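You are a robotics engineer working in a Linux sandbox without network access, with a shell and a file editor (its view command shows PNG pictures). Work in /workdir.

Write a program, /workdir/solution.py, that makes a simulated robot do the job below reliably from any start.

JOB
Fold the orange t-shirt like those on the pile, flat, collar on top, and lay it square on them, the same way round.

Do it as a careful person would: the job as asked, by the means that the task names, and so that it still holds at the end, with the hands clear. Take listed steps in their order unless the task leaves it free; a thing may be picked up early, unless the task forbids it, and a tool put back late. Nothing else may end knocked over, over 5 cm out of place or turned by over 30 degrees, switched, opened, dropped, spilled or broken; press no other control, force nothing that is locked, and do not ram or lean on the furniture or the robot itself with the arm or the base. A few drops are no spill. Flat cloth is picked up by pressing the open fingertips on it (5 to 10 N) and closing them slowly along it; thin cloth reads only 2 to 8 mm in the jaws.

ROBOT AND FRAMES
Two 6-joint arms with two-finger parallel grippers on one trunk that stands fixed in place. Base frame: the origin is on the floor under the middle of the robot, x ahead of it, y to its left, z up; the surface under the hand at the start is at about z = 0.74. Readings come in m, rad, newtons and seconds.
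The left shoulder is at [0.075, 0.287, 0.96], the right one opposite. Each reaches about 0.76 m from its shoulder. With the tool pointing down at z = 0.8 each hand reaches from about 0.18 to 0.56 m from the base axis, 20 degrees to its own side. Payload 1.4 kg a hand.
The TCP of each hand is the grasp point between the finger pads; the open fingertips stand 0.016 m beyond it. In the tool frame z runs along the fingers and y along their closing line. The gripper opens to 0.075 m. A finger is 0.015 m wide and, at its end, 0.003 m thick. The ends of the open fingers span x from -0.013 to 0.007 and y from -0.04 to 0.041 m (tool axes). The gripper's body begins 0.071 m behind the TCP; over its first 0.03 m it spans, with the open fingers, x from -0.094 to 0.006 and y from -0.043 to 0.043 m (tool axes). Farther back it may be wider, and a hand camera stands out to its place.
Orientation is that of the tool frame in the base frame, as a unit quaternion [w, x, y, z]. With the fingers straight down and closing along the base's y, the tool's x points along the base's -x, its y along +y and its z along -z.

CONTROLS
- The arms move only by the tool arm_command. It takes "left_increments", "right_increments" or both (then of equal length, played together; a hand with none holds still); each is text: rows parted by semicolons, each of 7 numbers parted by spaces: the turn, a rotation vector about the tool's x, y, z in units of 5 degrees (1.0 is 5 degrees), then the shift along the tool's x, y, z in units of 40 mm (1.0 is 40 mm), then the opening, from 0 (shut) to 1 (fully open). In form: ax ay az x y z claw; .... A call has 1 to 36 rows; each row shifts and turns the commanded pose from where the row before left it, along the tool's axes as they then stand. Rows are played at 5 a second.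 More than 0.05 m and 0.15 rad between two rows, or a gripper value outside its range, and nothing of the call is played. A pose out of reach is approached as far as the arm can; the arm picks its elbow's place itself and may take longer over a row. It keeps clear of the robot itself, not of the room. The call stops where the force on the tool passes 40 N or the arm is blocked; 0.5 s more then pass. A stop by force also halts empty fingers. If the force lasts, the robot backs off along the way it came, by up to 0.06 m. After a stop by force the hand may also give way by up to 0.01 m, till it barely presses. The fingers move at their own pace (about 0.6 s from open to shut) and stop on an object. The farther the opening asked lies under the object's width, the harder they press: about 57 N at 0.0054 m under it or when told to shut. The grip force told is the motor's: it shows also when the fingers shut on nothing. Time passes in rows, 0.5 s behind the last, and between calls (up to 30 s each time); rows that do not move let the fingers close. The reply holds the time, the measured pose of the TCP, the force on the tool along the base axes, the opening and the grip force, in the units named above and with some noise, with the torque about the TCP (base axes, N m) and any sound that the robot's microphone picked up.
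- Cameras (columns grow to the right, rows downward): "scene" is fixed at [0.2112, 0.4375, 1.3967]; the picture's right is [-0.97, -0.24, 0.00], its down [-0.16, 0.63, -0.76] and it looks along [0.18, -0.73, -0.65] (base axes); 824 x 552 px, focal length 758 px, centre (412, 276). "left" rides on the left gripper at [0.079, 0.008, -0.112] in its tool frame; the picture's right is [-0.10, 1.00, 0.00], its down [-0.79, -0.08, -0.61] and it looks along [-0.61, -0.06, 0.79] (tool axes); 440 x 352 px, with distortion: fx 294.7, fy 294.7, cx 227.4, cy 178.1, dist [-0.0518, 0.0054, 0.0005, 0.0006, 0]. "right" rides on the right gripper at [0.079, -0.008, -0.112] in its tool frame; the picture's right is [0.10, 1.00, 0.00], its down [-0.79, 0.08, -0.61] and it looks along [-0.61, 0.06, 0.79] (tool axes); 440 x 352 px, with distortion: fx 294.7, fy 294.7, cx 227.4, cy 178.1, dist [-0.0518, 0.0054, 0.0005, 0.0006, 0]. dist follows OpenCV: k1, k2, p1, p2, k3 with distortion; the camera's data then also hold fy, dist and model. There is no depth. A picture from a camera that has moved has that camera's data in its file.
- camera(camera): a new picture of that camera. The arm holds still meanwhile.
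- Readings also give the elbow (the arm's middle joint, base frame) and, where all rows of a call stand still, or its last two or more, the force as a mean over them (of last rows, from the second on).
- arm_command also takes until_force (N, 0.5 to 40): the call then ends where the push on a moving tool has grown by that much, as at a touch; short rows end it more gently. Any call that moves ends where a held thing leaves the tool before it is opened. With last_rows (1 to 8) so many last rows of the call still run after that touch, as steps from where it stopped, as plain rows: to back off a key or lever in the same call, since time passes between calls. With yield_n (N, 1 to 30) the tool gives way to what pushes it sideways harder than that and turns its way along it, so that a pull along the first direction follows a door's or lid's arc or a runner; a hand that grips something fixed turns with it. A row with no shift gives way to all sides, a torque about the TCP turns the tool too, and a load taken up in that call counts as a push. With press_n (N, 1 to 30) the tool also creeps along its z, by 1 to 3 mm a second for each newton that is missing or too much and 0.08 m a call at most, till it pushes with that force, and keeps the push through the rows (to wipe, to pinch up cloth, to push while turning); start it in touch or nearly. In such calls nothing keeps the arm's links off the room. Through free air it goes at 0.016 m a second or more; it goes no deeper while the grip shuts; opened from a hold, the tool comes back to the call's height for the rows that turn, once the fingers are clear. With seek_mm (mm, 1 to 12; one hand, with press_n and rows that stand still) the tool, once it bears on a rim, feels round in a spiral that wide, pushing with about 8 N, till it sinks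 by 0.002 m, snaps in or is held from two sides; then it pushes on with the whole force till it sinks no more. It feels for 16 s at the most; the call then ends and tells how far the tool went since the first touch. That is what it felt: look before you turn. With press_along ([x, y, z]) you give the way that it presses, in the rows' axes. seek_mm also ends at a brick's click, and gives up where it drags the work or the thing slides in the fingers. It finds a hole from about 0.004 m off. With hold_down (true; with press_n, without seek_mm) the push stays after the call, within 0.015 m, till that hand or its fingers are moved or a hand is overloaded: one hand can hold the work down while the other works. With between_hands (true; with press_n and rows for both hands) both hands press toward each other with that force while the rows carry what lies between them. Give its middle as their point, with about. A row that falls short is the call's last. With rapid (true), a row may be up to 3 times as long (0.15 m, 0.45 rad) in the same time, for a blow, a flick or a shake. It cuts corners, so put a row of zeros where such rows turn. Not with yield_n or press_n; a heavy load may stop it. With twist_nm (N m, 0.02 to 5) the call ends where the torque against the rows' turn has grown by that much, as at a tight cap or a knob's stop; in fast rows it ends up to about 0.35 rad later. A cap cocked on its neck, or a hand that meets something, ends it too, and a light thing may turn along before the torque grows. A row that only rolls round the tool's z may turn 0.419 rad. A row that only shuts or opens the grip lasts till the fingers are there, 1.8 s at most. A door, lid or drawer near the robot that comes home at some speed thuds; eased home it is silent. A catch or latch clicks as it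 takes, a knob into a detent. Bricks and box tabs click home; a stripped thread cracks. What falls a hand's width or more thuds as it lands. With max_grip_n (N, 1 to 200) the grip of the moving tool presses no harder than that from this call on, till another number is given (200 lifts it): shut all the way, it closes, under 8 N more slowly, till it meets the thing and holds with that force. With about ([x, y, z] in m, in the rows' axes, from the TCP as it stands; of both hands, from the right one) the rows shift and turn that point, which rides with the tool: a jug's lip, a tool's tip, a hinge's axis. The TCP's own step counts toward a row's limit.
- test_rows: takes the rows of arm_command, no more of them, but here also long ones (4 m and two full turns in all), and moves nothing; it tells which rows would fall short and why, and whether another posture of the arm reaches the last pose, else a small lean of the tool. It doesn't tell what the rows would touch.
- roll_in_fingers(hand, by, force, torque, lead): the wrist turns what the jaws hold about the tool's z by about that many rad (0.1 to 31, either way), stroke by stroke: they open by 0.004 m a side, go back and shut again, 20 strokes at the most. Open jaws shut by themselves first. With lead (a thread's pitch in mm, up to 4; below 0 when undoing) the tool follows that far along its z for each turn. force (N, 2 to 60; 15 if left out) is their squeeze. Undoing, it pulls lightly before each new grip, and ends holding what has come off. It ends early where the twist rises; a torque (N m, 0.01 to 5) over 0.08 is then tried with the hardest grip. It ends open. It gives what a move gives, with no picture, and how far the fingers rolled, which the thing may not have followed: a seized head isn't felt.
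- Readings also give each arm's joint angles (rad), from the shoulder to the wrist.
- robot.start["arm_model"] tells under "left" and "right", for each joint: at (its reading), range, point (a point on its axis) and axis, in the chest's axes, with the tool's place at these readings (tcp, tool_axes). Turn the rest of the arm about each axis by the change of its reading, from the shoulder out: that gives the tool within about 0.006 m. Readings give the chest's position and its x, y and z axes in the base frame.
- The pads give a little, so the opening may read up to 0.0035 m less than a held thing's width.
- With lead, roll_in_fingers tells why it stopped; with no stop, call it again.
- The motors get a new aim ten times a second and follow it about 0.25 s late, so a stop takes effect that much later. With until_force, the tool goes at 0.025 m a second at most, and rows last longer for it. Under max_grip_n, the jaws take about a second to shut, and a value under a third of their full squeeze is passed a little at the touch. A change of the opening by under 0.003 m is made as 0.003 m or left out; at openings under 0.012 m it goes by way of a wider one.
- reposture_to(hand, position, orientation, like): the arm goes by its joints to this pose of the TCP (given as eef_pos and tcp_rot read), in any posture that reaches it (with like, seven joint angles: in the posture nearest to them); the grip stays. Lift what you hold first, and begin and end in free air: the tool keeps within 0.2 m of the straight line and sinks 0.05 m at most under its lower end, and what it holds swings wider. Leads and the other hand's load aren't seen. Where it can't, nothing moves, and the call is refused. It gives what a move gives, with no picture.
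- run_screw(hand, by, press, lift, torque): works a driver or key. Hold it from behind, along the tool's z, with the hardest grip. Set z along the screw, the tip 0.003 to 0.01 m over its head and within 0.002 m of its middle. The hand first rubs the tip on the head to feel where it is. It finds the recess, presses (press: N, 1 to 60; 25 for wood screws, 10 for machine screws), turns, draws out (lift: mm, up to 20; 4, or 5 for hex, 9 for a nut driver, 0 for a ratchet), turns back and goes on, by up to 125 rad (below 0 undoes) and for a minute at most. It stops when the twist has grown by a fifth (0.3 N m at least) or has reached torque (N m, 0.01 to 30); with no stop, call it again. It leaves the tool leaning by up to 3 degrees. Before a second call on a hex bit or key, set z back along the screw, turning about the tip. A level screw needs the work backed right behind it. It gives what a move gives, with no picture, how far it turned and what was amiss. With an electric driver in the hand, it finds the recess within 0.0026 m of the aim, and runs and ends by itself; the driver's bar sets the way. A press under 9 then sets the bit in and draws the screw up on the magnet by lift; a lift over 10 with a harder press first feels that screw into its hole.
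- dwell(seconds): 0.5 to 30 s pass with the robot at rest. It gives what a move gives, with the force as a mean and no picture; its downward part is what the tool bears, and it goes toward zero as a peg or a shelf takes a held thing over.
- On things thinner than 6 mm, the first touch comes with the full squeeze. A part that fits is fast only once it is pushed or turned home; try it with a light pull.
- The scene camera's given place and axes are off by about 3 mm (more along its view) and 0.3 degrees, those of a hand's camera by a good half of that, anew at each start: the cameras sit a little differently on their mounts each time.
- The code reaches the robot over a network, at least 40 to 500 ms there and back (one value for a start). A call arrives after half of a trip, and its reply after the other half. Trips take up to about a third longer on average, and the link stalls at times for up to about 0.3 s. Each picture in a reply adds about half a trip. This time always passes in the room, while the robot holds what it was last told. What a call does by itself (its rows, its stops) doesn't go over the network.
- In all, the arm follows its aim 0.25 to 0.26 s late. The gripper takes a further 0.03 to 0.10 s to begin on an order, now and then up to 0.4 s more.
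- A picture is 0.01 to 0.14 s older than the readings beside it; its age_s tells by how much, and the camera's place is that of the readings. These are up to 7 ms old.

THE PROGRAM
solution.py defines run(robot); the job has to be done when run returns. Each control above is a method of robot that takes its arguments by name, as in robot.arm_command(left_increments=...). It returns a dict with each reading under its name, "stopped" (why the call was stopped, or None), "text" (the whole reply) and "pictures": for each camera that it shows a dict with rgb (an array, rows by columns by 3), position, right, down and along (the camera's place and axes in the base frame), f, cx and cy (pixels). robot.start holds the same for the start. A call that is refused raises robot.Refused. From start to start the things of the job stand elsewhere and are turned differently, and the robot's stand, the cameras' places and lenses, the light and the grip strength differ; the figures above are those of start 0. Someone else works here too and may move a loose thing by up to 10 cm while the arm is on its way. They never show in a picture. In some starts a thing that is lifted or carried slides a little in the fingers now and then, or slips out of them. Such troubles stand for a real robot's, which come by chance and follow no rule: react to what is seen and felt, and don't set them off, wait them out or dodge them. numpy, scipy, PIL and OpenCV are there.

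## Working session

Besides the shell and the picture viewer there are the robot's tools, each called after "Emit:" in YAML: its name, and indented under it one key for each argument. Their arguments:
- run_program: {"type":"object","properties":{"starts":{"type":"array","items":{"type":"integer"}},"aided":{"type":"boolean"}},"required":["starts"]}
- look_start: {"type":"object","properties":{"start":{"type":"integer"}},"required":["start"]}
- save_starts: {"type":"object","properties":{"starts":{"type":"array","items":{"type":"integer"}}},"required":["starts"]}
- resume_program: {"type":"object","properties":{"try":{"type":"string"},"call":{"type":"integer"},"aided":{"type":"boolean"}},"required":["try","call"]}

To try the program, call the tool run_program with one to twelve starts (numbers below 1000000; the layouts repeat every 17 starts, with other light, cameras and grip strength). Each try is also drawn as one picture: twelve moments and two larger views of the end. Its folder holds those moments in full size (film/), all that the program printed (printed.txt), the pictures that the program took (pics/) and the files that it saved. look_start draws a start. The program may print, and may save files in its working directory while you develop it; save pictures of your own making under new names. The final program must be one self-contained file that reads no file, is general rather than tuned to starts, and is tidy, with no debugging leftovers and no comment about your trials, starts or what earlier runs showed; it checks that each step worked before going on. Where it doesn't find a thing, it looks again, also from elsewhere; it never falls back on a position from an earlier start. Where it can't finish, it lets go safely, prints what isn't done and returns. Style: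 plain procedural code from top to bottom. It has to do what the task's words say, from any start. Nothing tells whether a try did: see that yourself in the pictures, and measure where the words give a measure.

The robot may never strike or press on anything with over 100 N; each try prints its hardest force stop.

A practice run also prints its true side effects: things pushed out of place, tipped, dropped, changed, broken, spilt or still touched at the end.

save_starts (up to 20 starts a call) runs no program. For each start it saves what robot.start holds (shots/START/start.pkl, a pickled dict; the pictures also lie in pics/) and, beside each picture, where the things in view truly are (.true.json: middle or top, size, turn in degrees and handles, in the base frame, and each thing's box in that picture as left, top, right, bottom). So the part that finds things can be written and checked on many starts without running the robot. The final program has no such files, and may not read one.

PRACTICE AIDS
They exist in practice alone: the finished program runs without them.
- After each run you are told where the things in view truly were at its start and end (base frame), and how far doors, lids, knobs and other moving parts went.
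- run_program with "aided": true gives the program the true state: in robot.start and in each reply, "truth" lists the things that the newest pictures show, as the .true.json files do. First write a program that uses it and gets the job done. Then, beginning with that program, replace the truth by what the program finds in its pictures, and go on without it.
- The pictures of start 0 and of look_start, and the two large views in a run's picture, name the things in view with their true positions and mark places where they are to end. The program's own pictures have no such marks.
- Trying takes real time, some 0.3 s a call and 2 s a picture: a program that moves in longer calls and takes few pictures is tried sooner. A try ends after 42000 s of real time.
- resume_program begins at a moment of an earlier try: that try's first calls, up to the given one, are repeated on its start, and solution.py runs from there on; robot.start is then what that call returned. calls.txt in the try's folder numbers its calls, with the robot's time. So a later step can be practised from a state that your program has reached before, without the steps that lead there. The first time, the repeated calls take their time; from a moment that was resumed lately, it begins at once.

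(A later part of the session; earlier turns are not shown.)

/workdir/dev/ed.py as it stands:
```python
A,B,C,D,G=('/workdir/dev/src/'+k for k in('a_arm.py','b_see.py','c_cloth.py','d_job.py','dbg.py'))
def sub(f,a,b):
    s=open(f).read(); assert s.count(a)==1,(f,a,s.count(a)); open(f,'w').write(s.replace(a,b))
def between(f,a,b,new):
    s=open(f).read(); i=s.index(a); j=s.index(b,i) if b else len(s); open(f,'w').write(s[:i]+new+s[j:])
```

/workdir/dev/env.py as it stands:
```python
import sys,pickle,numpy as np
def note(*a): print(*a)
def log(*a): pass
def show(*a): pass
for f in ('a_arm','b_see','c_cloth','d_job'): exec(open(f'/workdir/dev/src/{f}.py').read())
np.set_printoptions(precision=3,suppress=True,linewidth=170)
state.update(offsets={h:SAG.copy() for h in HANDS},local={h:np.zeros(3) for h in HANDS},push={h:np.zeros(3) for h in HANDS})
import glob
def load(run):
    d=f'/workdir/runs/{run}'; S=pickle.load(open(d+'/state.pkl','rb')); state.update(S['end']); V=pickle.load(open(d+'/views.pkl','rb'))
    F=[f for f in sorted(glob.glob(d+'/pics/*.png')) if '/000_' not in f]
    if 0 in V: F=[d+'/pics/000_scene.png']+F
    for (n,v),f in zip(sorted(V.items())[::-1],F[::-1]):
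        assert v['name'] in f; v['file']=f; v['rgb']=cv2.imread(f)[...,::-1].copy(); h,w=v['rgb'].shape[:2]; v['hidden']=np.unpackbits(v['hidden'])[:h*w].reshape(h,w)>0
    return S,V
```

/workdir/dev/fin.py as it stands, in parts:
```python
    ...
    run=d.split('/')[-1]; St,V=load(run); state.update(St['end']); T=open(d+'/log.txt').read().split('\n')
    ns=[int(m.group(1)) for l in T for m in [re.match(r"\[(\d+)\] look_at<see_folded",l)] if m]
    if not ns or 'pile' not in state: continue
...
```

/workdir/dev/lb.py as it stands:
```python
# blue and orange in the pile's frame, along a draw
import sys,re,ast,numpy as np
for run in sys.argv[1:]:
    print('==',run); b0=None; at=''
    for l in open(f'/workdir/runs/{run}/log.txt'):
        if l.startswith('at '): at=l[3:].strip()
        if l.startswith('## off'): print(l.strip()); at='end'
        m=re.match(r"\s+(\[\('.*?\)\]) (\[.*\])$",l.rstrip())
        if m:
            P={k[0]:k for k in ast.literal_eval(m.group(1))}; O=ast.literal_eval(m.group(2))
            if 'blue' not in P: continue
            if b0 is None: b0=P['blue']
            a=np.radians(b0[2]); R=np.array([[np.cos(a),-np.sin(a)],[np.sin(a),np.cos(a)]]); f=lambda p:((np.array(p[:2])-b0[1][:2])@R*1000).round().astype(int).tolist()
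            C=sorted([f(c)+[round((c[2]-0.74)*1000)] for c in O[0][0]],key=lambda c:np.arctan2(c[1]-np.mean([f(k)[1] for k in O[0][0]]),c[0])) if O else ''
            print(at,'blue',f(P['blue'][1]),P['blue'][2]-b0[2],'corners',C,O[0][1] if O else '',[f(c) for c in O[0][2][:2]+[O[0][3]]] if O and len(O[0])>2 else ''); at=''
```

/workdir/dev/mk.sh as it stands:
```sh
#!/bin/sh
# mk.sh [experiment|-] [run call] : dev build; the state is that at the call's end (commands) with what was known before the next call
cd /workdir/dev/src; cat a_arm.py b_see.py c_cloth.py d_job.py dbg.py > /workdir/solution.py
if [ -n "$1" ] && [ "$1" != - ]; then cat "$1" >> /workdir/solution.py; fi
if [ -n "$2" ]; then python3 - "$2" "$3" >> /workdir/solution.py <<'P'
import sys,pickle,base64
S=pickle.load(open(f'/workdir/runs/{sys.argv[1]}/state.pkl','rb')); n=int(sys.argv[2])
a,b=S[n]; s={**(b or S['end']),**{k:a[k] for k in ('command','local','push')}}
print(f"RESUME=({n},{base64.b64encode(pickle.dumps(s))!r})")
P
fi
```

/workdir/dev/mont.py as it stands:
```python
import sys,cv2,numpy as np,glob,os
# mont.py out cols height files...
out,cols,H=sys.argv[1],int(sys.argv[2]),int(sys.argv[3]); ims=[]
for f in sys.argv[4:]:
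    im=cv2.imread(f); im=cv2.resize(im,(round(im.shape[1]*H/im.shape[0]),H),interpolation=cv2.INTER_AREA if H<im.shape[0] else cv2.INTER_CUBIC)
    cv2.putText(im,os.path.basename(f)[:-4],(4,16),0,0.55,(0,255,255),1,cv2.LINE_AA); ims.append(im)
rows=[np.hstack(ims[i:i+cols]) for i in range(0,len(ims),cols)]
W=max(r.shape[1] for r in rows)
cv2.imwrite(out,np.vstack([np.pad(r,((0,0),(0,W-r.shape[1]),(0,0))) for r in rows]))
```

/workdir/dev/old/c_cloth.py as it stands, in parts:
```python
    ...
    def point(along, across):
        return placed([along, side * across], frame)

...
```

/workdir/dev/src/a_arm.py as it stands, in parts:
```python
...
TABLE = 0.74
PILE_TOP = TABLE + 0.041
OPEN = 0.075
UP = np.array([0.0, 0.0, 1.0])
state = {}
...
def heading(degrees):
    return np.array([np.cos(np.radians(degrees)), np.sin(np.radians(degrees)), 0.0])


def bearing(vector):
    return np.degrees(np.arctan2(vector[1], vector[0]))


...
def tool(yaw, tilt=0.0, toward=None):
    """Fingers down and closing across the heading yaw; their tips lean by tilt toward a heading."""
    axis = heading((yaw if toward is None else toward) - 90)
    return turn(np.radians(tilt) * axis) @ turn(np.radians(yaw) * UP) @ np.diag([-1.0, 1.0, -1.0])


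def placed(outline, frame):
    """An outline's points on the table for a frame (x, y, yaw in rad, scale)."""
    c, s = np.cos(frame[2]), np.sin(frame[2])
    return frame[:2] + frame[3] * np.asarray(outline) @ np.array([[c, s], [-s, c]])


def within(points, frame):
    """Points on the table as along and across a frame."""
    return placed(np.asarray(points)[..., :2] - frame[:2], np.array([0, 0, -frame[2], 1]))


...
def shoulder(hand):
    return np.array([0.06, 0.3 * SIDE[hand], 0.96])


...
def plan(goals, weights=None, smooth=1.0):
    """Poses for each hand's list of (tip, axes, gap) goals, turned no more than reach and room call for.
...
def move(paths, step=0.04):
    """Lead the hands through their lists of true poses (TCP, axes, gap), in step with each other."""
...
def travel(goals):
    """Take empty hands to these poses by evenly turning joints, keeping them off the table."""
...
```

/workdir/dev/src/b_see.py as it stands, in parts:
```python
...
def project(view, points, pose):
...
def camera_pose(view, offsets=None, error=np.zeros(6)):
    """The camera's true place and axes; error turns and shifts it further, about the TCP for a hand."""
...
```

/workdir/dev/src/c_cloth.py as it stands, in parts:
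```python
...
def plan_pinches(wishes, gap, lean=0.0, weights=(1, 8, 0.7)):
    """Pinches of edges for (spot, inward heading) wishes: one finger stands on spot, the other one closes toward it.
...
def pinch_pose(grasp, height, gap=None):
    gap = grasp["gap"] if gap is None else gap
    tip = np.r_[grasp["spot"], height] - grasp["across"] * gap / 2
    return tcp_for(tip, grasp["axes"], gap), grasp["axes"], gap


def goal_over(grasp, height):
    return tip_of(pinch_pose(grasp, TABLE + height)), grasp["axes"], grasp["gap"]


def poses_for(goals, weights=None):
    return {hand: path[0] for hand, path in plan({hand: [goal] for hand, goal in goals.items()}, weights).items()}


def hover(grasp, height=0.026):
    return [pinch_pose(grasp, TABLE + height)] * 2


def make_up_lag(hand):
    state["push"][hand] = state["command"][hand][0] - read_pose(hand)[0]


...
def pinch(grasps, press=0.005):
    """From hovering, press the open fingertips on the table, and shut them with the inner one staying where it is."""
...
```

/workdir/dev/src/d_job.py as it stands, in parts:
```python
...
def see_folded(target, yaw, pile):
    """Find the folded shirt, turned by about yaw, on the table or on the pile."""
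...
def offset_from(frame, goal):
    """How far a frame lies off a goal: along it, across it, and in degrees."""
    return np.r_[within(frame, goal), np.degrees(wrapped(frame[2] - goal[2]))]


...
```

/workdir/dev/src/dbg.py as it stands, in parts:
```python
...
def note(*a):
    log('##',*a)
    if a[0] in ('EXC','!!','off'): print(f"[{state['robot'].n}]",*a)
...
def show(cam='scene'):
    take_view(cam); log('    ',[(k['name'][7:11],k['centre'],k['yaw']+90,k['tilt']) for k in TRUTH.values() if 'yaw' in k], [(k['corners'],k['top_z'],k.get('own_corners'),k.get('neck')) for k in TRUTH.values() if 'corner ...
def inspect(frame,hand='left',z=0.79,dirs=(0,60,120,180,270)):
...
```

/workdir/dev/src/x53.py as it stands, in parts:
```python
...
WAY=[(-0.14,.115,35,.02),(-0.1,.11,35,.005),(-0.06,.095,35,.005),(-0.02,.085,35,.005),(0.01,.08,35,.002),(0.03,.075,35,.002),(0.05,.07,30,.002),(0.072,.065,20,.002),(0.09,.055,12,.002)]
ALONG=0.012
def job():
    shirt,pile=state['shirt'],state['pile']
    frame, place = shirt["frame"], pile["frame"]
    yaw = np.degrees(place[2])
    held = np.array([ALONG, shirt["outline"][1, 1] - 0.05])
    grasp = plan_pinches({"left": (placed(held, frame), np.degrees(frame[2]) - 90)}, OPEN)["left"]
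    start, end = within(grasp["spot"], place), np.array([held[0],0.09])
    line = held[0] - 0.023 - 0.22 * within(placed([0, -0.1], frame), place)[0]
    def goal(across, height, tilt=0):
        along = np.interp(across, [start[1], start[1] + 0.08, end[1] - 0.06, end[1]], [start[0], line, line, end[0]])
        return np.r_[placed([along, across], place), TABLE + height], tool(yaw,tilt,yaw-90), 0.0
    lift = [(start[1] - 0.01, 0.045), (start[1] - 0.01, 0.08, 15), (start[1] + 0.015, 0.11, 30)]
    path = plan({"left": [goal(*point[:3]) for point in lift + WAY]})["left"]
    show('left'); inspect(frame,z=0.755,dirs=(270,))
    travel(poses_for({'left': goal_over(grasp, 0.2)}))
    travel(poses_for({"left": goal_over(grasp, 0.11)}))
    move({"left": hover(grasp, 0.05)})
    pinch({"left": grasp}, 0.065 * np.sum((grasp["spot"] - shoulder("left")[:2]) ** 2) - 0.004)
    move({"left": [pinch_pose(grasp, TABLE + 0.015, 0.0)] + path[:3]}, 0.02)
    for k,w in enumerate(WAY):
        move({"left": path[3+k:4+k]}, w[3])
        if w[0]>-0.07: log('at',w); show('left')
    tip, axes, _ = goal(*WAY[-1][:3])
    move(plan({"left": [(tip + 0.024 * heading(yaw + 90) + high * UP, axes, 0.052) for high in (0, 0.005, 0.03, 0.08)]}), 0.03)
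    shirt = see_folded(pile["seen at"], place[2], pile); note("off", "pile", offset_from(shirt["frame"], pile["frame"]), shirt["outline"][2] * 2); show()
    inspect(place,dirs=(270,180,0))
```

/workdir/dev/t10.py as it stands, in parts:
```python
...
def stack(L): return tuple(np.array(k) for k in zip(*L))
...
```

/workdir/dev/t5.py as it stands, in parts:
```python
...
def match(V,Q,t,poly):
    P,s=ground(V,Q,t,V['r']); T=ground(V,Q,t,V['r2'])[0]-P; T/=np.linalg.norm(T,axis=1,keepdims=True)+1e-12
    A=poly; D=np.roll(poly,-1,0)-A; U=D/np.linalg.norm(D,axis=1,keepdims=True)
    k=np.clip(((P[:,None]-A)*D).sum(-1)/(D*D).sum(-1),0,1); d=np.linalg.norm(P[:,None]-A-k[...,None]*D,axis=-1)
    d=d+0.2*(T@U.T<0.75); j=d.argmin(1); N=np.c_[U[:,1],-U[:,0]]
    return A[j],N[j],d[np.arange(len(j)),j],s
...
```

View /tmp/m.png

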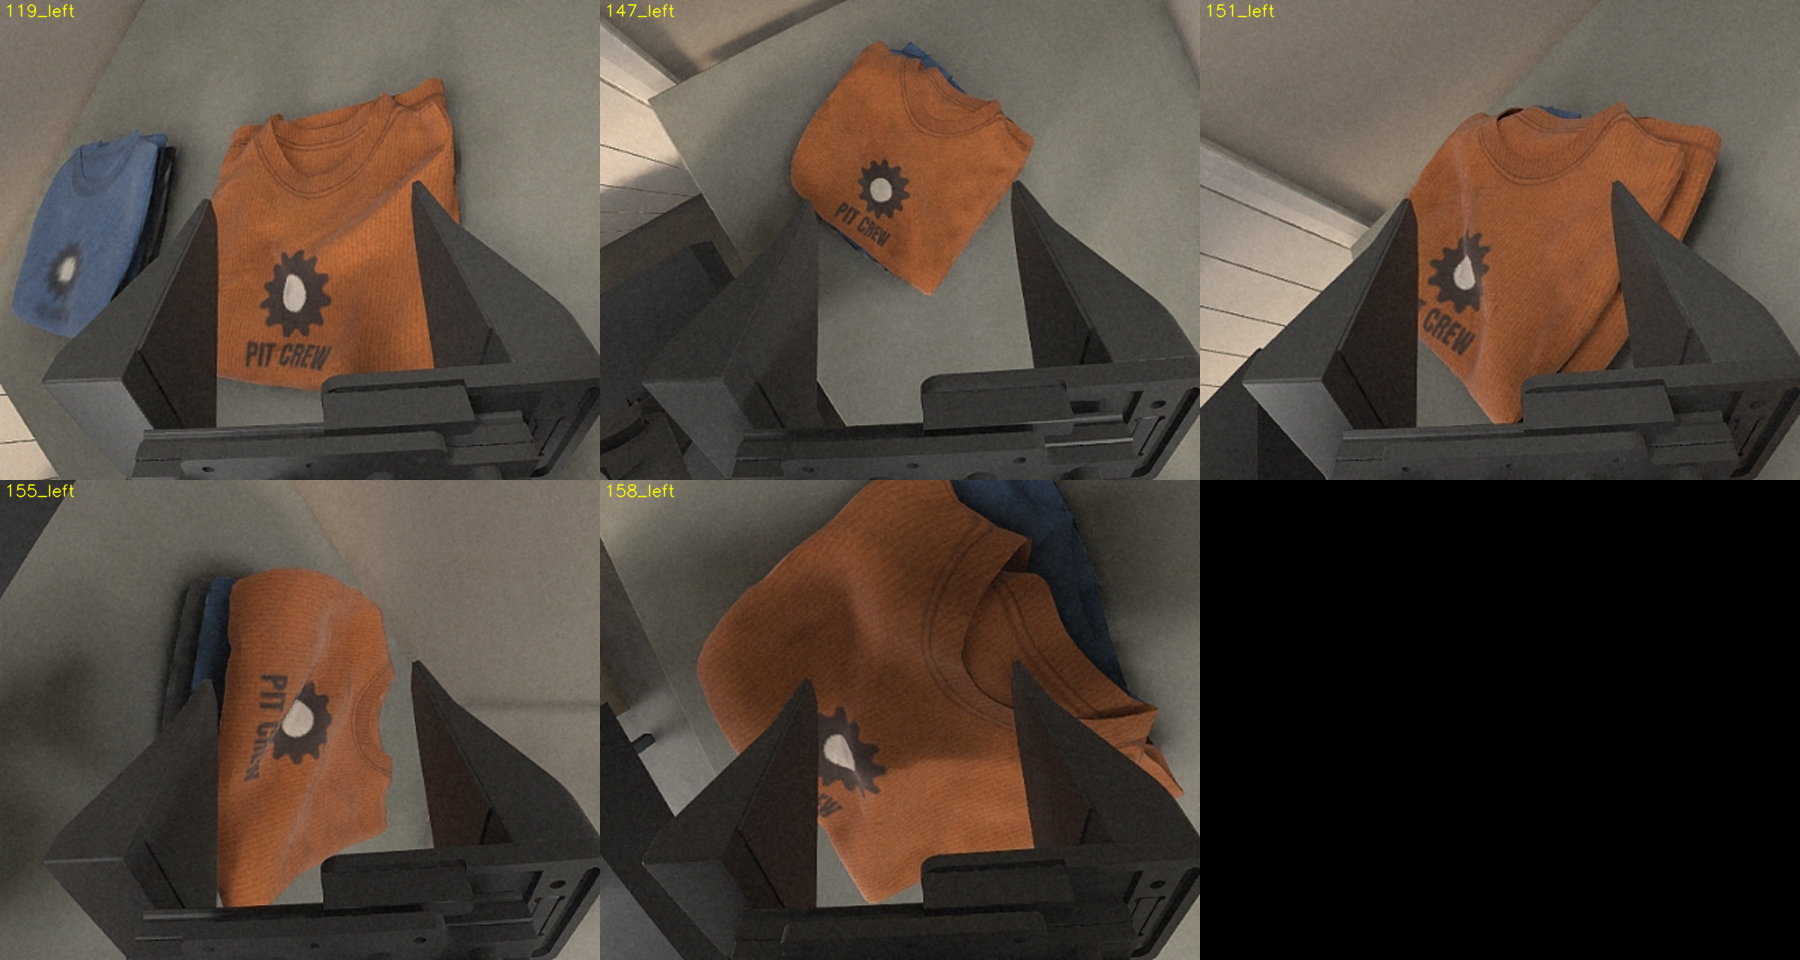

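```bash
cd /workdir/dev && python3 - <<'P'
from ed import *
X='/workdir/dev/src/x53.py'
sub(X,"ALONG=0.012","ALONG=0.022")
sub(X,"    show('left'); inspect(frame,z=0.755,dirs=(270,))\n    travel(poses_for({'left': goal_over(grasp, 0.2)}))\n","")
sub(X,"if w[0]>-0.07:","if w[0] in (-0.06,0.03,0.09):")
sub(X,"    inspect(place,dirs=(270,180,0))\n","""    for across in (0.06,-0.04):
        spread(place,across)
        shirt = see_folded(pile["seen at"], place[2], pile); note("off", "pile", offset_from(shirt["frame"], pile["frame"]), shirt["outline"][2] * 2); show('left')
    inspect(place,dirs=(60,))
def spread(place,across):
    spot=placed([0,across],place); yaw=np.degrees(place[2]); swing=bearing(spot-shoulder('left')[:2])
    yaw+=90 if swing>yaw else -90
    def goal(h,g): return np.r_[spot,PILE_TOP+h],tool(yaw),g
    up={"left":(8,4,1)}
    travel(poses_for({'left':goal(0.11,0.01)}))
    move(plan({'left':[goal(0.07,0.01)]*2},up)); make_up_lag('left')
    move(plan({'left':[goal(h,0.01) for h in (0.04,0.025,0.012,0.005)]+[goal(0.005,g) for g in np.linspace(0.01,OPEN,8)]+[goal(0.005,OPEN)]},up))
    move(plan({'left':[goal(h,OPEN) for h in (0.05,0.11)]},up))
""")
P
./mk.sh x53.py 046_start45 88
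```

```text
(no output)
```

Emit:
resume_program:
  try: "046_start45"
  call: 88
  aided: true

```text
start 45: the program ran to its end; ended at 278 s after 38 calls; force stops 0; side effects: none; picture: runs/049_start45/film.png
truly, at the start (base frame, m): orange t-shirt middle [0.481, -0.057, 0.742], its own corners (two of the hem, then the upper outer ends) [[0.204, -0.212, 0.742], [0.241, 0.151, 0.742], [0.635, 0.203, 0.743], [0.579, -0.343, 0.743]], the middle of its top edge [0.704, -0.08, 0.742], 100% lying open; folded blue t-shirt middle [0.399, 0.404, 0.771], turned -69.0 degrees; folded grey t-shirt middle [0.401, 0.408, 0.75], turned -70.0 degrees
truly, at the end (base frame, m): orange t-shirt middle [0.387, 0.398, 0.794], its own corners (two of the hem, then the upper outer ends) [[0.469, 0.475, 0.784], [0.513, 0.4, 0.805], [0.406, 0.438, 0.796], [0.361, 0.388, 0.786]], the middle of its top edge [0.478, 0.456, 0.786], 28% lying open; folded blue t-shirt middle [0.399, 0.405, 0.771], turned -69.0 degrees; folded grey t-shirt middle [0.401, 0.408, 0.75], turned -70.0 degrees
[108] off pile [-0.008  0.004  6.326] [0.22 0.22]
[115] off pile [-0.006  0.003  5.877] [0.222 0.219]
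[122] off pile [-0.01   0.003  4.962] [0.217 0.22 ]
```

```bash
cd /workdir/dev && python3 lb.py 049_start45; grep "spread" ../runs/049_start45/log.txt | cut -c1-150; cat > fins.py <<'P'
# fins.py out size run... : every see_folded view on the pile, rectified
from env import *
import re
out,S=sys.argv[1],int(sys.argv[2]); ims=[]
for run in sys.argv[3:]:
    St,V=load(run); state.update(St['end']); T=open(f'/workdir/runs/{run}/log.txt').read().split('\n')
    for n in [int(m.group(1)) for l in T for m in [re.match(r"\[(\d+)\] look_at<see_folded",l)] if m]:
        v=V[n]; f=state['pile']['frame']; h=0.165
        G=placed(np.stack(np.meshgrid(np.linspace(h,-h,S),np.linspace(h,-h,S),indexing='ij'),-1),f)
        pix=project(v,np.concatenate([G,np.full((S,S,1),0.795)],-1),camera_pose(v)).astype('f4'); im=cv2.remap(v['rgb'],pix[...,0],pix[...,1],cv2.INTER_CUBIC)
        im=np.clip(im*(235.0/np.percentile(im,98)),0,255).astype('u1')
        r=np.array([[.122,.1075],[.122,-.1075],[-.122,-.1075],[-.122,.1075]])
        cv2.polylines(im,[np.round((h-r[:,::-1])/2/h*S).astype('i4')],True,(0,255,255),1)
        cv2.putText(im,f'{run} {n}',(4,14),0,0.5,(255,255,0),1,cv2.LINE_AA); ims.append(im[...,::-1])
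cols=4
rows=[np.hstack(ims[i:i+cols]) for i in range(0,len(ims),cols)]; W=max(r.shape[1] for r in rows)
cv2.imwrite(out,np.vstack([np.pad(r,((0,0),(0,W-r.shape[1]),(0,0))) for r in rows]))
P
python3 fins.py /tmp/f.png 380 048_start45 049_start45
```

```text
== 049_start45
(-0.06, 0.095, 35, 0.005) blue [0, 0] 0.0 corners [[-103, -234, 11], [131, -189, 8], [63, -28, 103], [-108, -30, 58]] 0.863 [[85, -70], [107, -136], [87, -89]]
(0.03, 0.075, 35, 0.002) blue [0, 0] 0.0 corners [[-107, -165, 16], [123, -122, 9], [61, 57, 84], [-123, 37, 58]] 0.845 [[84, 1], [100, -92], [86, -25]]
(0.09, 0.055, 12, 0.002) blue [0, 1] 0.0 corners [[-105, -114, 65], [123, -101, 44], [77, 106, 69], [-115, 93, 62]] 0.831 [[88, 41], [106, -43], [94, 25]]
## off pile [-0.008  0.004  6.326] [0.22 0.22]
end blue [0, 1] 0.0 corners [[-106, -115, 63], [123, -101, 43], [79, 110, 56], [-117, 93, 60]] 0.824 [[90, 41], [105, -44], [96, 23]]
## off pile [-0.006  0.003  5.877] [0.222 0.219]
end blue [0, 1] 0.0 corners [[-106, -115, 64], [123, -101, 43], [80, 111, 52], [-118, 92, 60]] 0.82 [[90, 41], [106, -44], [97, 22]]
## off pile [-0.01   0.003  4.962] [0.217 0.22 ]
end blue [0, 1] 0.0 corners [[-109, -116, 60], [122, -101, 43], [80, 110, 56], [-119, 93, 59]] 0.821 [[91, 41], [105, -45], [92, 20]]
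[110] travel<spread t=243.4 w=759 n=30 l tip=[0.361 0.454 0.89 ] err=[-4. -1.  1.] F=[-2. -2. -0.] gap=0.0096 gf=0
[111] spread t=244.6 w=760 n=2 l tip=[0.362 0.453 0.851] err=[-2. -2.  2.] F=[ 0. -1.  1.] gap=0.0096 gf=0
[112] spread t=248.2 w=817 n=13 l tip=[0.371 0.455 0.787] err=[ 4. -1.  4.] F=[ 2.  2. 11.] gap=0.0744 gf=0
[113] spread t=249.8 w=839 n=4 l tip=[0.373 0.461 0.885] err=[ 6.  4. -2.] F=[ 0.  0. -0.] gap=0.0751 gf=0
[117] travel<spread t=259.6 w=847 n=7 l tip=[0.402 0.369 0.893] err=[-3.  3.  3.] F=[-3.  0. -1.] gap=0.01 gf=0
[118] spread t=260.9 w=847 n=2 l tip=[0.403 0.366 0.854] err=[-3.  1.  3.] F=[-0. -0.  1.] gap=0.01 gf=0
[119] spread t=265.7 w=897 n=13 l tip=[0.417 0.371 0.786] err=[9. 6. 5.] F=[1. 0. 8.] gap=0.0744 gf=0
[120] spread t=267.3 w=911 n=4 l tip=[0.412 0.366 0.883] err=[ 4.  2. -4.] F=[ 0. -0. -0.] gap=0.0747 gf=0
```

View /tmp/f.png

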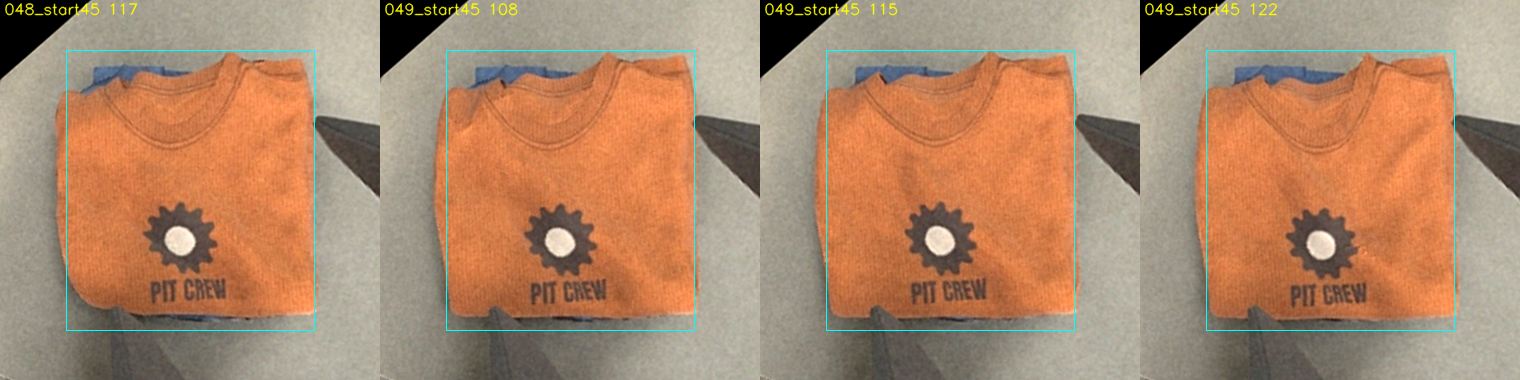

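```bash
cd /workdir/dev && P=../runs/049_start45/pics; ls $P | grep png | tr '\n' ' '; python3 mont.py /tmp/m.png 4 380 $(ls $P/*_left.png | sed -n 2,4p) $(ls $P/*_left.png | tail -1)
```

```text
114_left.png 124_left.png 129_left.png 134_left.png 137_left.png 138_scene.png 145_left.png 146_left.png 153_left.png 154_left.png 157_left.png 
```

View /tmp/m.png

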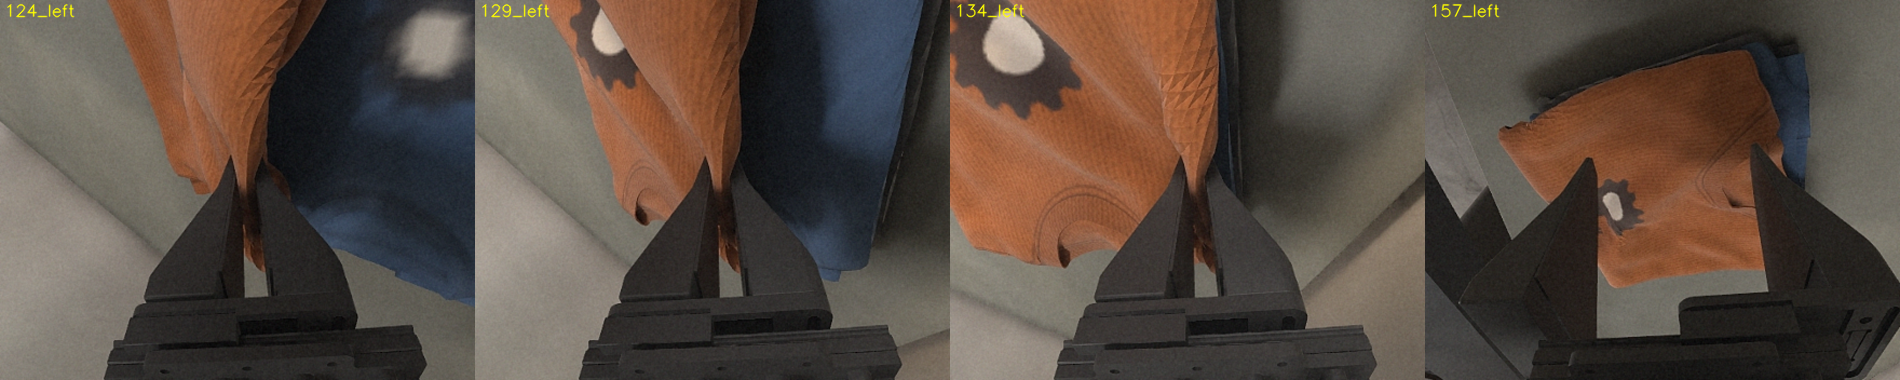

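```bash
cd /workdir/dev && cat > src/x53.py <<'P'
# (across, along from the end, height, tilt, step)
WAY=[(-0.14,-.028,.115,35,.02),(-0.1,-.028,.115,35,.005),(-0.06,-.028,.11,35,.005),(-0.02,-.022,.10,35,.005),(0.01,-.01,.095,35,.002),(0.03,0.003,.095,35,.002),(0.05,.018,.095,30,.002),(0.07,.022,.085,20,.002),(0.08,.014,.062,15,.002),(0.09,0,.055,12,.002)]
ALONG=0.022
def job():
    shirt,pile=state['shirt'],state['pile']
    frame, place = shirt["frame"], pile["frame"]
    yaw = np.degrees(place[2])
    held = np.array([ALONG, shirt["outline"][1, 1] - 0.05])
    grasp = plan_pinches({"left": (placed(held, frame), np.degrees(frame[2]) - 90)}, OPEN)["left"]
    start = within(grasp["spot"], place)
    extra = - 0.22 * within(placed([0, -0.1], frame), place)[0]
    def goal(across, along, height, tilt=0):
        return np.r_[placed([held[0]+along+extra*np.interp(across,[-0.2,-0.14,0,0.06],[0,1,1,0]), across], place), TABLE + height], tool(yaw,tilt,yaw-90), 0.0
    a=start[0]-held[0]
    lift = [(start[1] - 0.01, a, 0.045), (start[1] - 0.01, a, 0.08, 15), (start[1] + 0.015, a, 0.11, 30)]
    path = plan({"left": [goal(*point[:4]) for point in lift + WAY]})["left"]
    travel(poses_for({"left": goal_over(grasp, 0.11)}))
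    move({"left": hover(grasp, 0.05)})
    pinch({"left": grasp}, 0.065 * np.sum((grasp["spot"] - shoulder("left")[:2]) ** 2) - 0.004)
    move({"left": [pinch_pose(grasp, TABLE + 0.015, 0.0)] + path[:3]}, 0.02)
    for k,w in enumerate(WAY):
        move({"left": path[3+k:4+k]}, w[4])
        if w[0] in (-0.06,0.03,0.07,0.08,0.09): log('at',w); show('left')
    tip, axes, _ = goal(*WAY[-1][:4])
    move(plan({"left": [(tip + 0.024 * heading(yaw + 90) + high * UP, axes, 0.052) for high in (0, 0.005, 0.03, 0.08)]}), 0.03)
    shirt = see_folded(pile["seen at"], place[2], pile); note("off", "pile", offset_from(shirt["frame"], pile["frame"]), shirt["outline"][2] * 2); show('left')
    inspect(place,dirs=(60,))
P
./mk.sh x53.py 046_start45 88
```

```text
(no output)
```

Emit:
resume_program:
  try: "046_start45"
  call: 88
  aided: true

```text
start 45: the program ran to its end; ended at 249 s after 27 calls; force stops 0; side effects: none; picture: runs/050_start45/film.png
truly, at the start (base frame, m): orange t-shirt middle [0.481, -0.057, 0.742], its own corners (two of the hem, then the upper outer ends) [[0.204, -0.212, 0.742], [0.241, 0.151, 0.742], [0.635, 0.203, 0.743], [0.579, -0.343, 0.743]], the middle of its top edge [0.704, -0.08, 0.742], 100% lying open; folded blue t-shirt middle [0.399, 0.404, 0.771], turned -69.0 degrees; folded grey t-shirt middle [0.401, 0.408, 0.75], turned -70.0 degrees
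truly, at the end (base frame, m): orange t-shirt middle [0.402, 0.404, 0.795], its own corners (two of the hem, then the upper outer ends) [[0.483, 0.493, 0.789], [0.527, 0.412, 0.801], [0.421, 0.444, 0.795], [0.381, 0.391, 0.787]], the middle of its top edge [0.488, 0.47, 0.792], 28% lying open; folded blue t-shirt middle [0.399, 0.404, 0.771], turned -69.0 degrees; folded grey t-shirt middle [0.401, 0.408, 0.75], turned -70.0 degrees
[111] off pile [0.009 0.001 5.885] [0.219 0.218]
```

```bash
cd /workdir/dev && python3 lb.py 050_start45; python3 fins.py /tmp/f.png 380 050_start45; python3 mont.py /tmp/m.png 2 380 /tmp/f.png $(ls ../runs/050_start45/pics/*_left.png | tail -1)
```

```text
== 050_start45
(-0.06, -0.028, 0.11, 35, 0.005) blue [0, 0] 0.0 corners [[-110, -220, 11], [123, -178, 8], [57, -28, 117], [-108, -17, 72]] 0.878 [[75, -60], [101, -129], [83, -85]]
(0.03, 0.003, 0.095, 35, 0.002) blue [0, 0] 0.0 corners [[-102, -151, 29], [128, -124, 15], [85, 60, 103], [-87, 60, 60]] 0.864 [[99, 13], [112, -92], [102, -22]]
(0.07, 0.022, 0.085, 20, 0.002) blue [0, 0] 0.0 corners [[-91, -117, 61], [137, -101, 28], [99, 97, 95], [-79, 95, 60]] 0.856 [[112, 40], [125, -54], [117, 15]]
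(0.08, 0.014, 0.062, 15, 0.002) blue [0, 0] 0.0 corners [[-90, -118, 60], [140, -93, 35], [92, 104, 74], [-89, 94, 58]] 0.835 [[111, 43], [123, -45], [111, 23]]
(0.09, 0, 0.055, 12, 0.002) blue [0, 0] 0.0 corners [[-89, -119, 60], [140, -86, 39], [81, 109, 70], [-98, 92, 56]] 0.83 [[108, 53], [122, -37], [104, 31]]
## off pile [0.009 0.001 5.885] [0.219 0.218]
end blue [0, 0] 0.0 corners [[-89, -120, 58], [140, -87, 38], [83, 114, 60], [-98, 92, 56]] 0.83 [[110, 53], [122, -38], [107, 30]]
```

View /tmp/m.png

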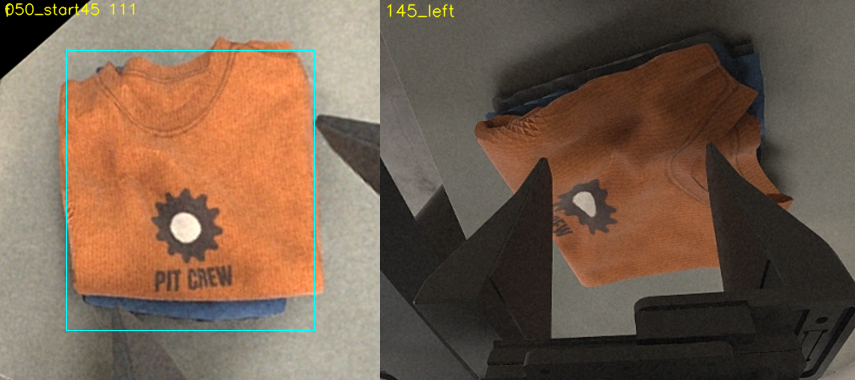

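```bash
cd /workdir/dev && python3 - <<'P'
from ed import *
X='/workdir/dev/src/x53.py'
between(X,"WAY=","ALONG","WAY=[(-0.14,-.03,.12,0,.02),(-0.1,-.03,.12,0,.005),(-0.06,-.03,.11,15,.005),(-0.02,-.03,.095,30,.005),(0.01,-.028,.088,30,.002),(0.03,-.022,.085,30,.002),(0.05,-.012,.085,20,.002),(0.072,0,.085,0,.002),(0.082,.002,.068,0,.002),(0.09,0.002,.052,0,.002)]\n")
sub(X,"[(start[1] - 0.01, a, 0.045), (start[1] - 0.01, a, 0.08, 15), (start[1] + 0.015, a, 0.11, 30)]","[(start[1] - 0.01, a, 0.045), (start[1] - 0.015, a, 0.08), (start[1] + 0.015, a, 0.12)]")
sub(X,"(-0.06,0.03,0.07,0.08,0.09)","(-0.1,-0.02,0.03,0.072,0.09)")
P
./mk.sh x53.py 046_start45 88
```

```text
(no output)
```

Emit:
resume_program:
  try: "046_start45"
  call: 88
  aided: true

```text
start 45: the program ran to its end; ended at 248 s after 27 calls; force stops 0; side effects: none; picture: runs/051_start45/film.png
truly, at the start (base frame, m): orange t-shirt middle [0.481, -0.057, 0.742], its own corners (two of the hem, then the upper outer ends) [[0.204, -0.212, 0.742], [0.241, 0.151, 0.742], [0.635, 0.203, 0.743], [0.579, -0.343, 0.743]], the middle of its top edge [0.704, -0.08, 0.742], 100% lying open; folded blue t-shirt middle [0.399, 0.404, 0.771], turned -69.0 degrees; folded grey t-shirt middle [0.401, 0.408, 0.75], turned -70.0 degrees
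truly, at the end (base frame, m): orange t-shirt middle [0.387, 0.397, 0.79], its own corners (two of the hem, then the upper outer ends) [[0.475, 0.473, 0.788], [0.515, 0.378, 0.796], [0.416, 0.434, 0.791], [0.361, 0.385, 0.788]], the middle of its top edge [0.49, 0.446, 0.793], 27% lying open; folded blue t-shirt middle [0.392, 0.437, 0.771], turned -69.0 degrees
[111] off pile [-0.005  0.006 -1.091] [0.223 0.208]
```

```bash
cd /workdir/dev; python3 lb.py 051_start45; python3 fins.py /tmp/f.png 380 051_start45; python3 mont.py /tmp/m.png 4 330 /tmp/f.png $(ls ../runs/051_start45/pics/*_left.png | sed -n '2,6p;$p')
```

```text
== 051_start45
(-0.1, -0.03, 0.12, 0, 0.005) blue [0, 0] 0.0 corners [[-122, -240, 9], [113, -207, 8], [73, -52, 97], [-105, -48, 89]] 0.891 [[69, -97], [92, -154], [79, -128]]
(-0.02, -0.03, 0.095, 30, 0.005) blue [0, 0] 0.0 corners [[-124, -199, 13], [109, -166, 7], [76, 6, 60], [-115, 5, 56]] 0.864 [[68, -50], [89, -117], [77, -66]]
(0.03, -0.022, 0.085, 30, 0.002) blue [0, 3] 0.0 corners [[-123, -156, 20], [106, -133, 13], [87, 42, 62], [-119, 45, 56]] 0.855 [[73, -10], [91, -99], [81, -29]]
(0.072, 0, 0.085, 0, 0.002) blue [5, 29] -1.0 corners [[-121, -116, 36], [106, -110, 4], [104, 73, 64], [-102, 94, 63]] 0.858 [[88, 24], [96, -71], [95, 1]]
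(0.09, 0.002, 0.052, 0, 0.002) blue [5, 33] 0.0 corners [[-116, -109, 45], [107, -105, 7], [104, 85, 53], [-106, 101, 60]] 0.829 [[93, 37], [99, -61], [98, 10]]
## off pile [-0.005  0.006 -1.091] [0.223 0.208]
end blue [5, 33] 0.0 corners [[-118, -109, 38], [107, -106, 4], [105, 85, 52], [-108, 100, 58]] 0.826 [[96, 37], [99, -66], [100, 7]]
```

View /tmp/m.png

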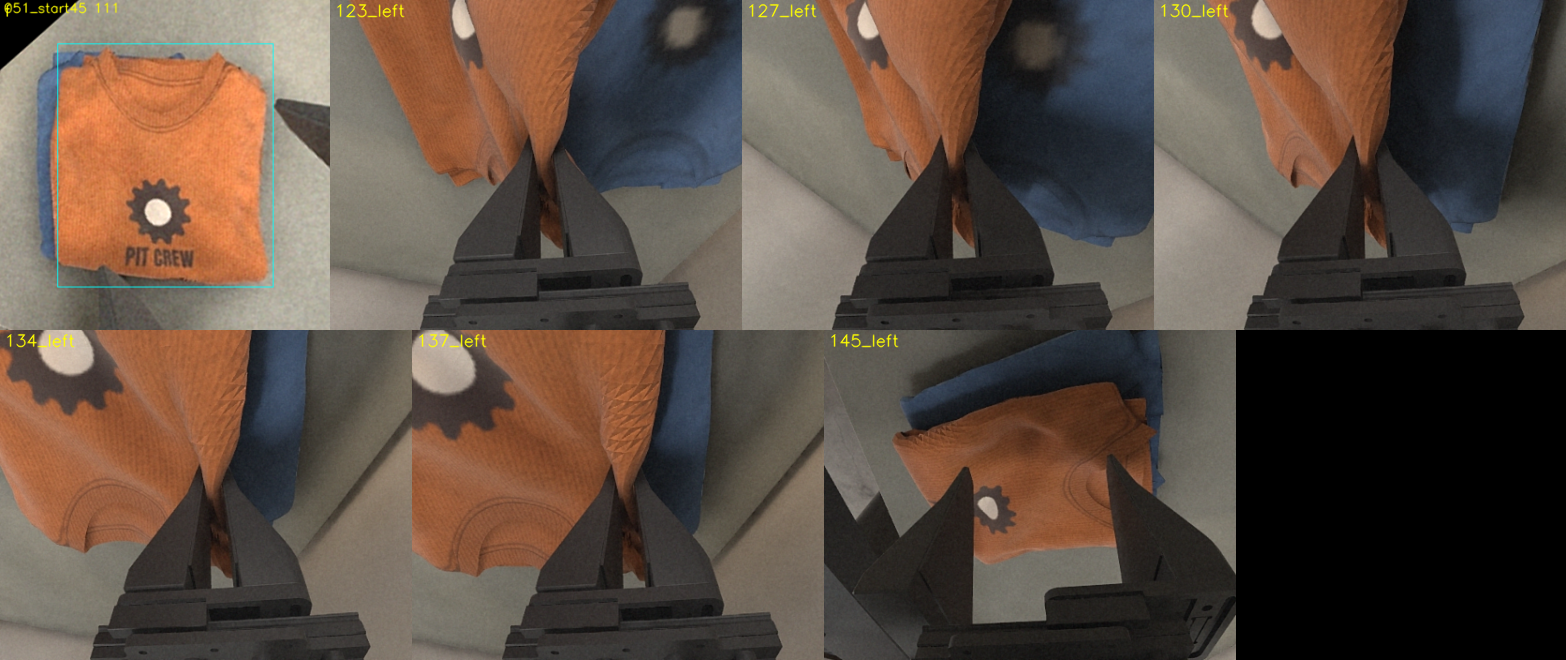

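```bash
cd /workdir/dev && python3 - <<'P'
from ed import *
X='/workdir/dev/src/x53.py'
between(X,"WAY=","ALONG","WAY=[(-0.14,-.028,.12,0,.02),(-0.1,-.028,.12,10,.005),(-0.06,-.028,.115,30,.005),(-0.02,-.028,.108,38,.005),(0.01,-.028,.102,38,.002),(0.04,-.026,.10,36,.002),(0.06,-.02,.10,30,.002),(0.072,-.012,.10,25,.002),(0.078,0,.09,0,.002),(0.084,.002,.068,0,.002),(0.09,0.002,.052,0,.002)]\n")
sub(X,"(-0.1,-0.02,0.03,0.072,0.09)","(-0.02,0.04,0.072,0.078,0.09)")
P
./mk.sh x53.py 046_start45 88
```

```text
(no output)
```

Emit:
resume_program:
  try: "046_start45"
  call: 88
  aided: true

```text
start 45: the program ran to its end; ended at 250 s after 28 calls; force stops 0; side effects: none; picture: runs/052_start45/film.png
truly, at the start (base frame, m): orange t-shirt middle [0.481, -0.057, 0.742], its own corners (two of the hem, then the upper outer ends) [[0.204, -0.212, 0.742], [0.241, 0.151, 0.742], [0.635, 0.203, 0.743], [0.579, -0.343, 0.743]], the middle of its top edge [0.704, -0.08, 0.742], 100% lying open; folded blue t-shirt middle [0.399, 0.404, 0.771], turned -69.0 degrees; folded grey t-shirt middle [0.401, 0.408, 0.75], turned -70.0 degrees
truly, at the end (base frame, m): orange t-shirt middle [0.385, 0.403, 0.795], its own corners (two of the hem, then the upper outer ends) [[0.47, 0.484, 0.784], [0.509, 0.396, 0.806], [0.409, 0.441, 0.797], [0.36, 0.391, 0.788]], the middle of its top edge [0.477, 0.458, 0.791], 28% lying open; folded blue t-shirt middle [0.398, 0.407, 0.771], turned -69.0 degrees; folded grey t-shirt middle [0.401, 0.408, 0.75], turned -70.0 degrees
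[112] off pile [-0.009  0.006  0.055] [0.22  0.222]
```

```bash
cd /workdir/dev && python3 lb.py 052_start45; python3 fins.py /tmp/f.png 380 052_start45; python3 mont.py /tmp/m.png 2 380 /tmp/f.png $(ls ../runs/052_start45/pics/*_left.png | tail -1)
```

```text
== 052_start45
(-0.02, -0.028, 0.108, 38, 0.005) blue [0, 0] 0.0 corners [[-116, -191, 12], [118, -160, 5], [56, 11, 113], [-110, 13, 64]] 0.874 [[77, -32], [94, -117], [82, -57]]
(0.04, -0.026, 0.1, 36, 0.002) blue [0, 3] 0.0 corners [[-117, -149, 21], [112, -119, 29], [56, 66, 107], [-112, 60, 57]] 0.868 [[78, 18], [93, -82], [80, -12]]
(0.072, -0.012, 0.1, 25, 0.002) blue [0, 3] 0.0 corners [[-119, -114, 57], [112, -106, 42], [66, 98, 110], [-104, 99, 63]] 0.87 [[87, 52], [97, -51], [87, 21]]
(0.078, 0, 0.09, 0, 0.002) blue [0, 3] 0.0 corners [[-119, -107, 59], [112, -107, 42], [77, 94, 105], [-100, 103, 67]] 0.863 [[94, 50], [98, -51], [91, 20]]
(0.09, 0.002, 0.052, 0, 0.002) blue [0, 3] 0.0 corners [[-117, -105, 61], [114, -105, 42], [79, 106, 75], [-105, 106, 59]] 0.83 [[93, 50], [100, -47], [92, 25]]
## off pile [-0.009  0.006  0.055] [0.22  0.222]
end blue [0, 3] 0.0 corners [[-118, -106, 60], [114, -105, 41], [83, 111, 65], [-108, 106, 58]] 0.825 [[95, 49], [100, -47], [92, 22]]
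```

View /tmp/m.png

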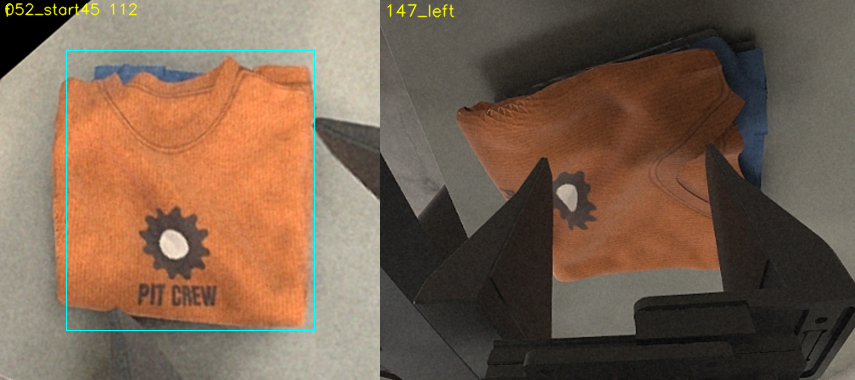

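```bash
cd /workdir/dev && python3 - <<'P'
from ed import *
X='/workdir/dev/src/x53.py'
sub(X,"(0.078,0,.09,0,.002),(0.084,.002,.068,0,.002),(0.09,0.002,.052,0,.002)]","(0.061,0,.135,-10,.004),(0.075,0.004,.10,-5,.004),(0.084,.004,.07,0,.004),(0.09,0.004,.052,0,.004)]")
sub(X,"(-0.02,0.04,0.072,0.078,0.09)","(0.072,0.061,0.075,0.09)")
P
./mk.sh x53.py 046_start45 88
```

```text
(no output)
```

Emit:
resume_program:
  try: "046_start45"
  call: 88
  aided: true

```text
start 45: the program ran to its end; ended at 252 s after 28 calls; force stops 0; side effects: none; picture: runs/053_start45/film.png
truly, at the start (base frame, m): orange t-shirt middle [0.481, -0.057, 0.742], its own corners (two of the hem, then the upper outer ends) [[0.204, -0.212, 0.742], [0.241, 0.151, 0.742], [0.635, 0.203, 0.743], [0.579, -0.343, 0.743]], the middle of its top edge [0.704, -0.08, 0.742], 100% lying open; folded blue t-shirt middle [0.399, 0.404, 0.771], turned -69.0 degrees; folded grey t-shirt middle [0.401, 0.408, 0.75], turned -70.0 degrees
truly, at the end (base frame, m): orange t-shirt middle [0.385, 0.415, 0.795], its own corners (two of the hem, then the upper outer ends) [[0.477, 0.491, 0.795], [0.509, 0.405, 0.805], [0.412, 0.452, 0.794], [0.36, 0.405, 0.786]], the middle of its top edge [0.477, 0.467, 0.8], 28% lying open; folded blue t-shirt middle [0.399, 0.406, 0.771], turned -69.0 degrees; folded grey t-shirt middle [0.401, 0.408, 0.75], turned -70.0 degrees
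[112] off pile [-0.002  0.014 -3.267] [0.221 0.221]
```

```bash
cd /workdir/dev; python3 lb.py 053_start45; python3 fins.py /tmp/f.png 380 053_start45; python3 mont.py /tmp/m.png 2 380 /tmp/f.png $(ls ../runs/053_start45/pics/*_left.png | tail -1)
```

```text
== 053_start45
(0.072, -0.012, 0.1, 25, 0.002) blue [0, 0] 0.0 corners [[-120, -118, 57], [111, -108, 43], [64, 95, 109], [-107, 96, 63]] 0.87 [[83, 52], [95, -51], [85, 19]]
(0.061, 0, 0.135, -10, 0.004) blue [0, 0] 0.0 corners [[-119, -90, 59], [113, -104, 46], [85, 91, 96], [-83, 105, 101]] 0.907 [[95, 62], [103, -43], [97, 24]]
(0.075, 0.004, 0.1, -5, 0.004) blue [0, 0] 0.0 corners [[-119, -90, 59], [114, -103, 46], [89, 105, 64], [-89, 112, 79]] 0.875 [[102, 67], [102, -41], [97, 28]]
(0.09, 0.004, 0.052, 0, 0.004) blue [0, 0] 0.0 corners [[-119, -90, 59], [114, -102, 46], [88, 104, 42], [-97, 120, 54]] 0.829 [[103, 51], [101, -40], [93, 31]]
## off pile [-0.002  0.014 -3.267] [0.221 0.221]
end blue [0, 0] 0.0 corners [[-119, -90, 58], [114, -102, 46], [84, 116, 73], [-99, 119, 50]] 0.826 [[103, 51], [102, -40], [95, 29]]
```

View /tmp/m.png

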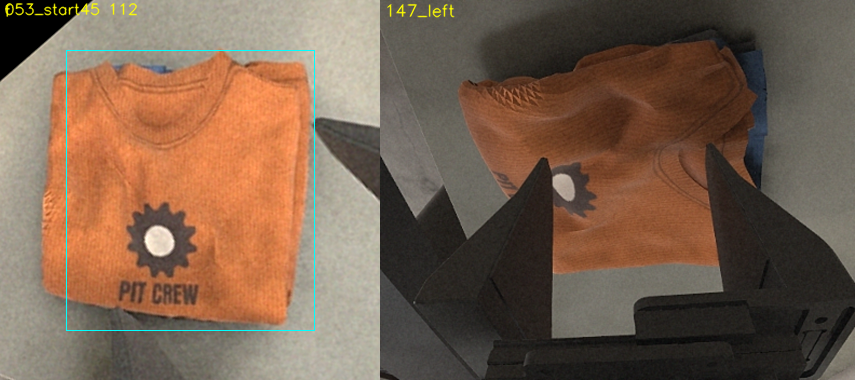

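```bash
cd /workdir/dev && python3 - <<'P'
from ed import *
X='/workdir/dev/src/x53.py'
between(X,"WAY=","ALONG","WAY=[(-0.14,-.025,.115,0,.02),(-0.08,-.025,.11,0,.005),(-0.05,-.025,.09,0,.005),(-0.025,-.025,.075,10,.004),(0.0,-.025,.07,35,.002),(0.03,-.022,.07,38,.002),(0.05,-.016,.068,34,.002),(0.072,-.008,.062,25,.002),(0.09,0.0,.052,12,.002)]\n")
sub(X,"(0.072,0.061,0.075,0.09)","(-0.08,-0.025,0.0,0.03,0.05,0.09)")
P
./mk.sh x53.py 046_start45 88
```

```text
(no output)
```

Emit:
resume_program:
  try: "046_start45"
  call: 88
  aided: true

```text
start 45: the program ran to its end; ended at 247 s after 27 calls; force stops 0; side effects: none; picture: runs/054_start45/film.png
truly, at the start (base frame, m): orange t-shirt middle [0.481, -0.057, 0.742], its own corners (two of the hem, then the upper outer ends) [[0.204, -0.212, 0.742], [0.241, 0.151, 0.742], [0.635, 0.203, 0.743], [0.579, -0.343, 0.743]], the middle of its top edge [0.704, -0.08, 0.742], 100% lying open; folded blue t-shirt middle [0.399, 0.404, 0.771], turned -69.0 degrees; folded grey t-shirt middle [0.401, 0.408, 0.75], turned -70.0 degrees
truly, at the end (base frame, m): orange t-shirt middle [0.387, 0.391, 0.787], its own corners (two of the hem, then the upper outer ends) [[0.478, 0.478, 0.795], [0.52, 0.372, 0.786], [0.412, 0.431, 0.79], [0.363, 0.374, 0.788]], the middle of its top edge [0.485, 0.448, 0.789], 28% lying open; folded blue t-shirt middle [0.387, 0.441, 0.771], turned -67.0 degrees
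[111] off pile [-0.008  0.001  1.112] [0.223 0.206]
```

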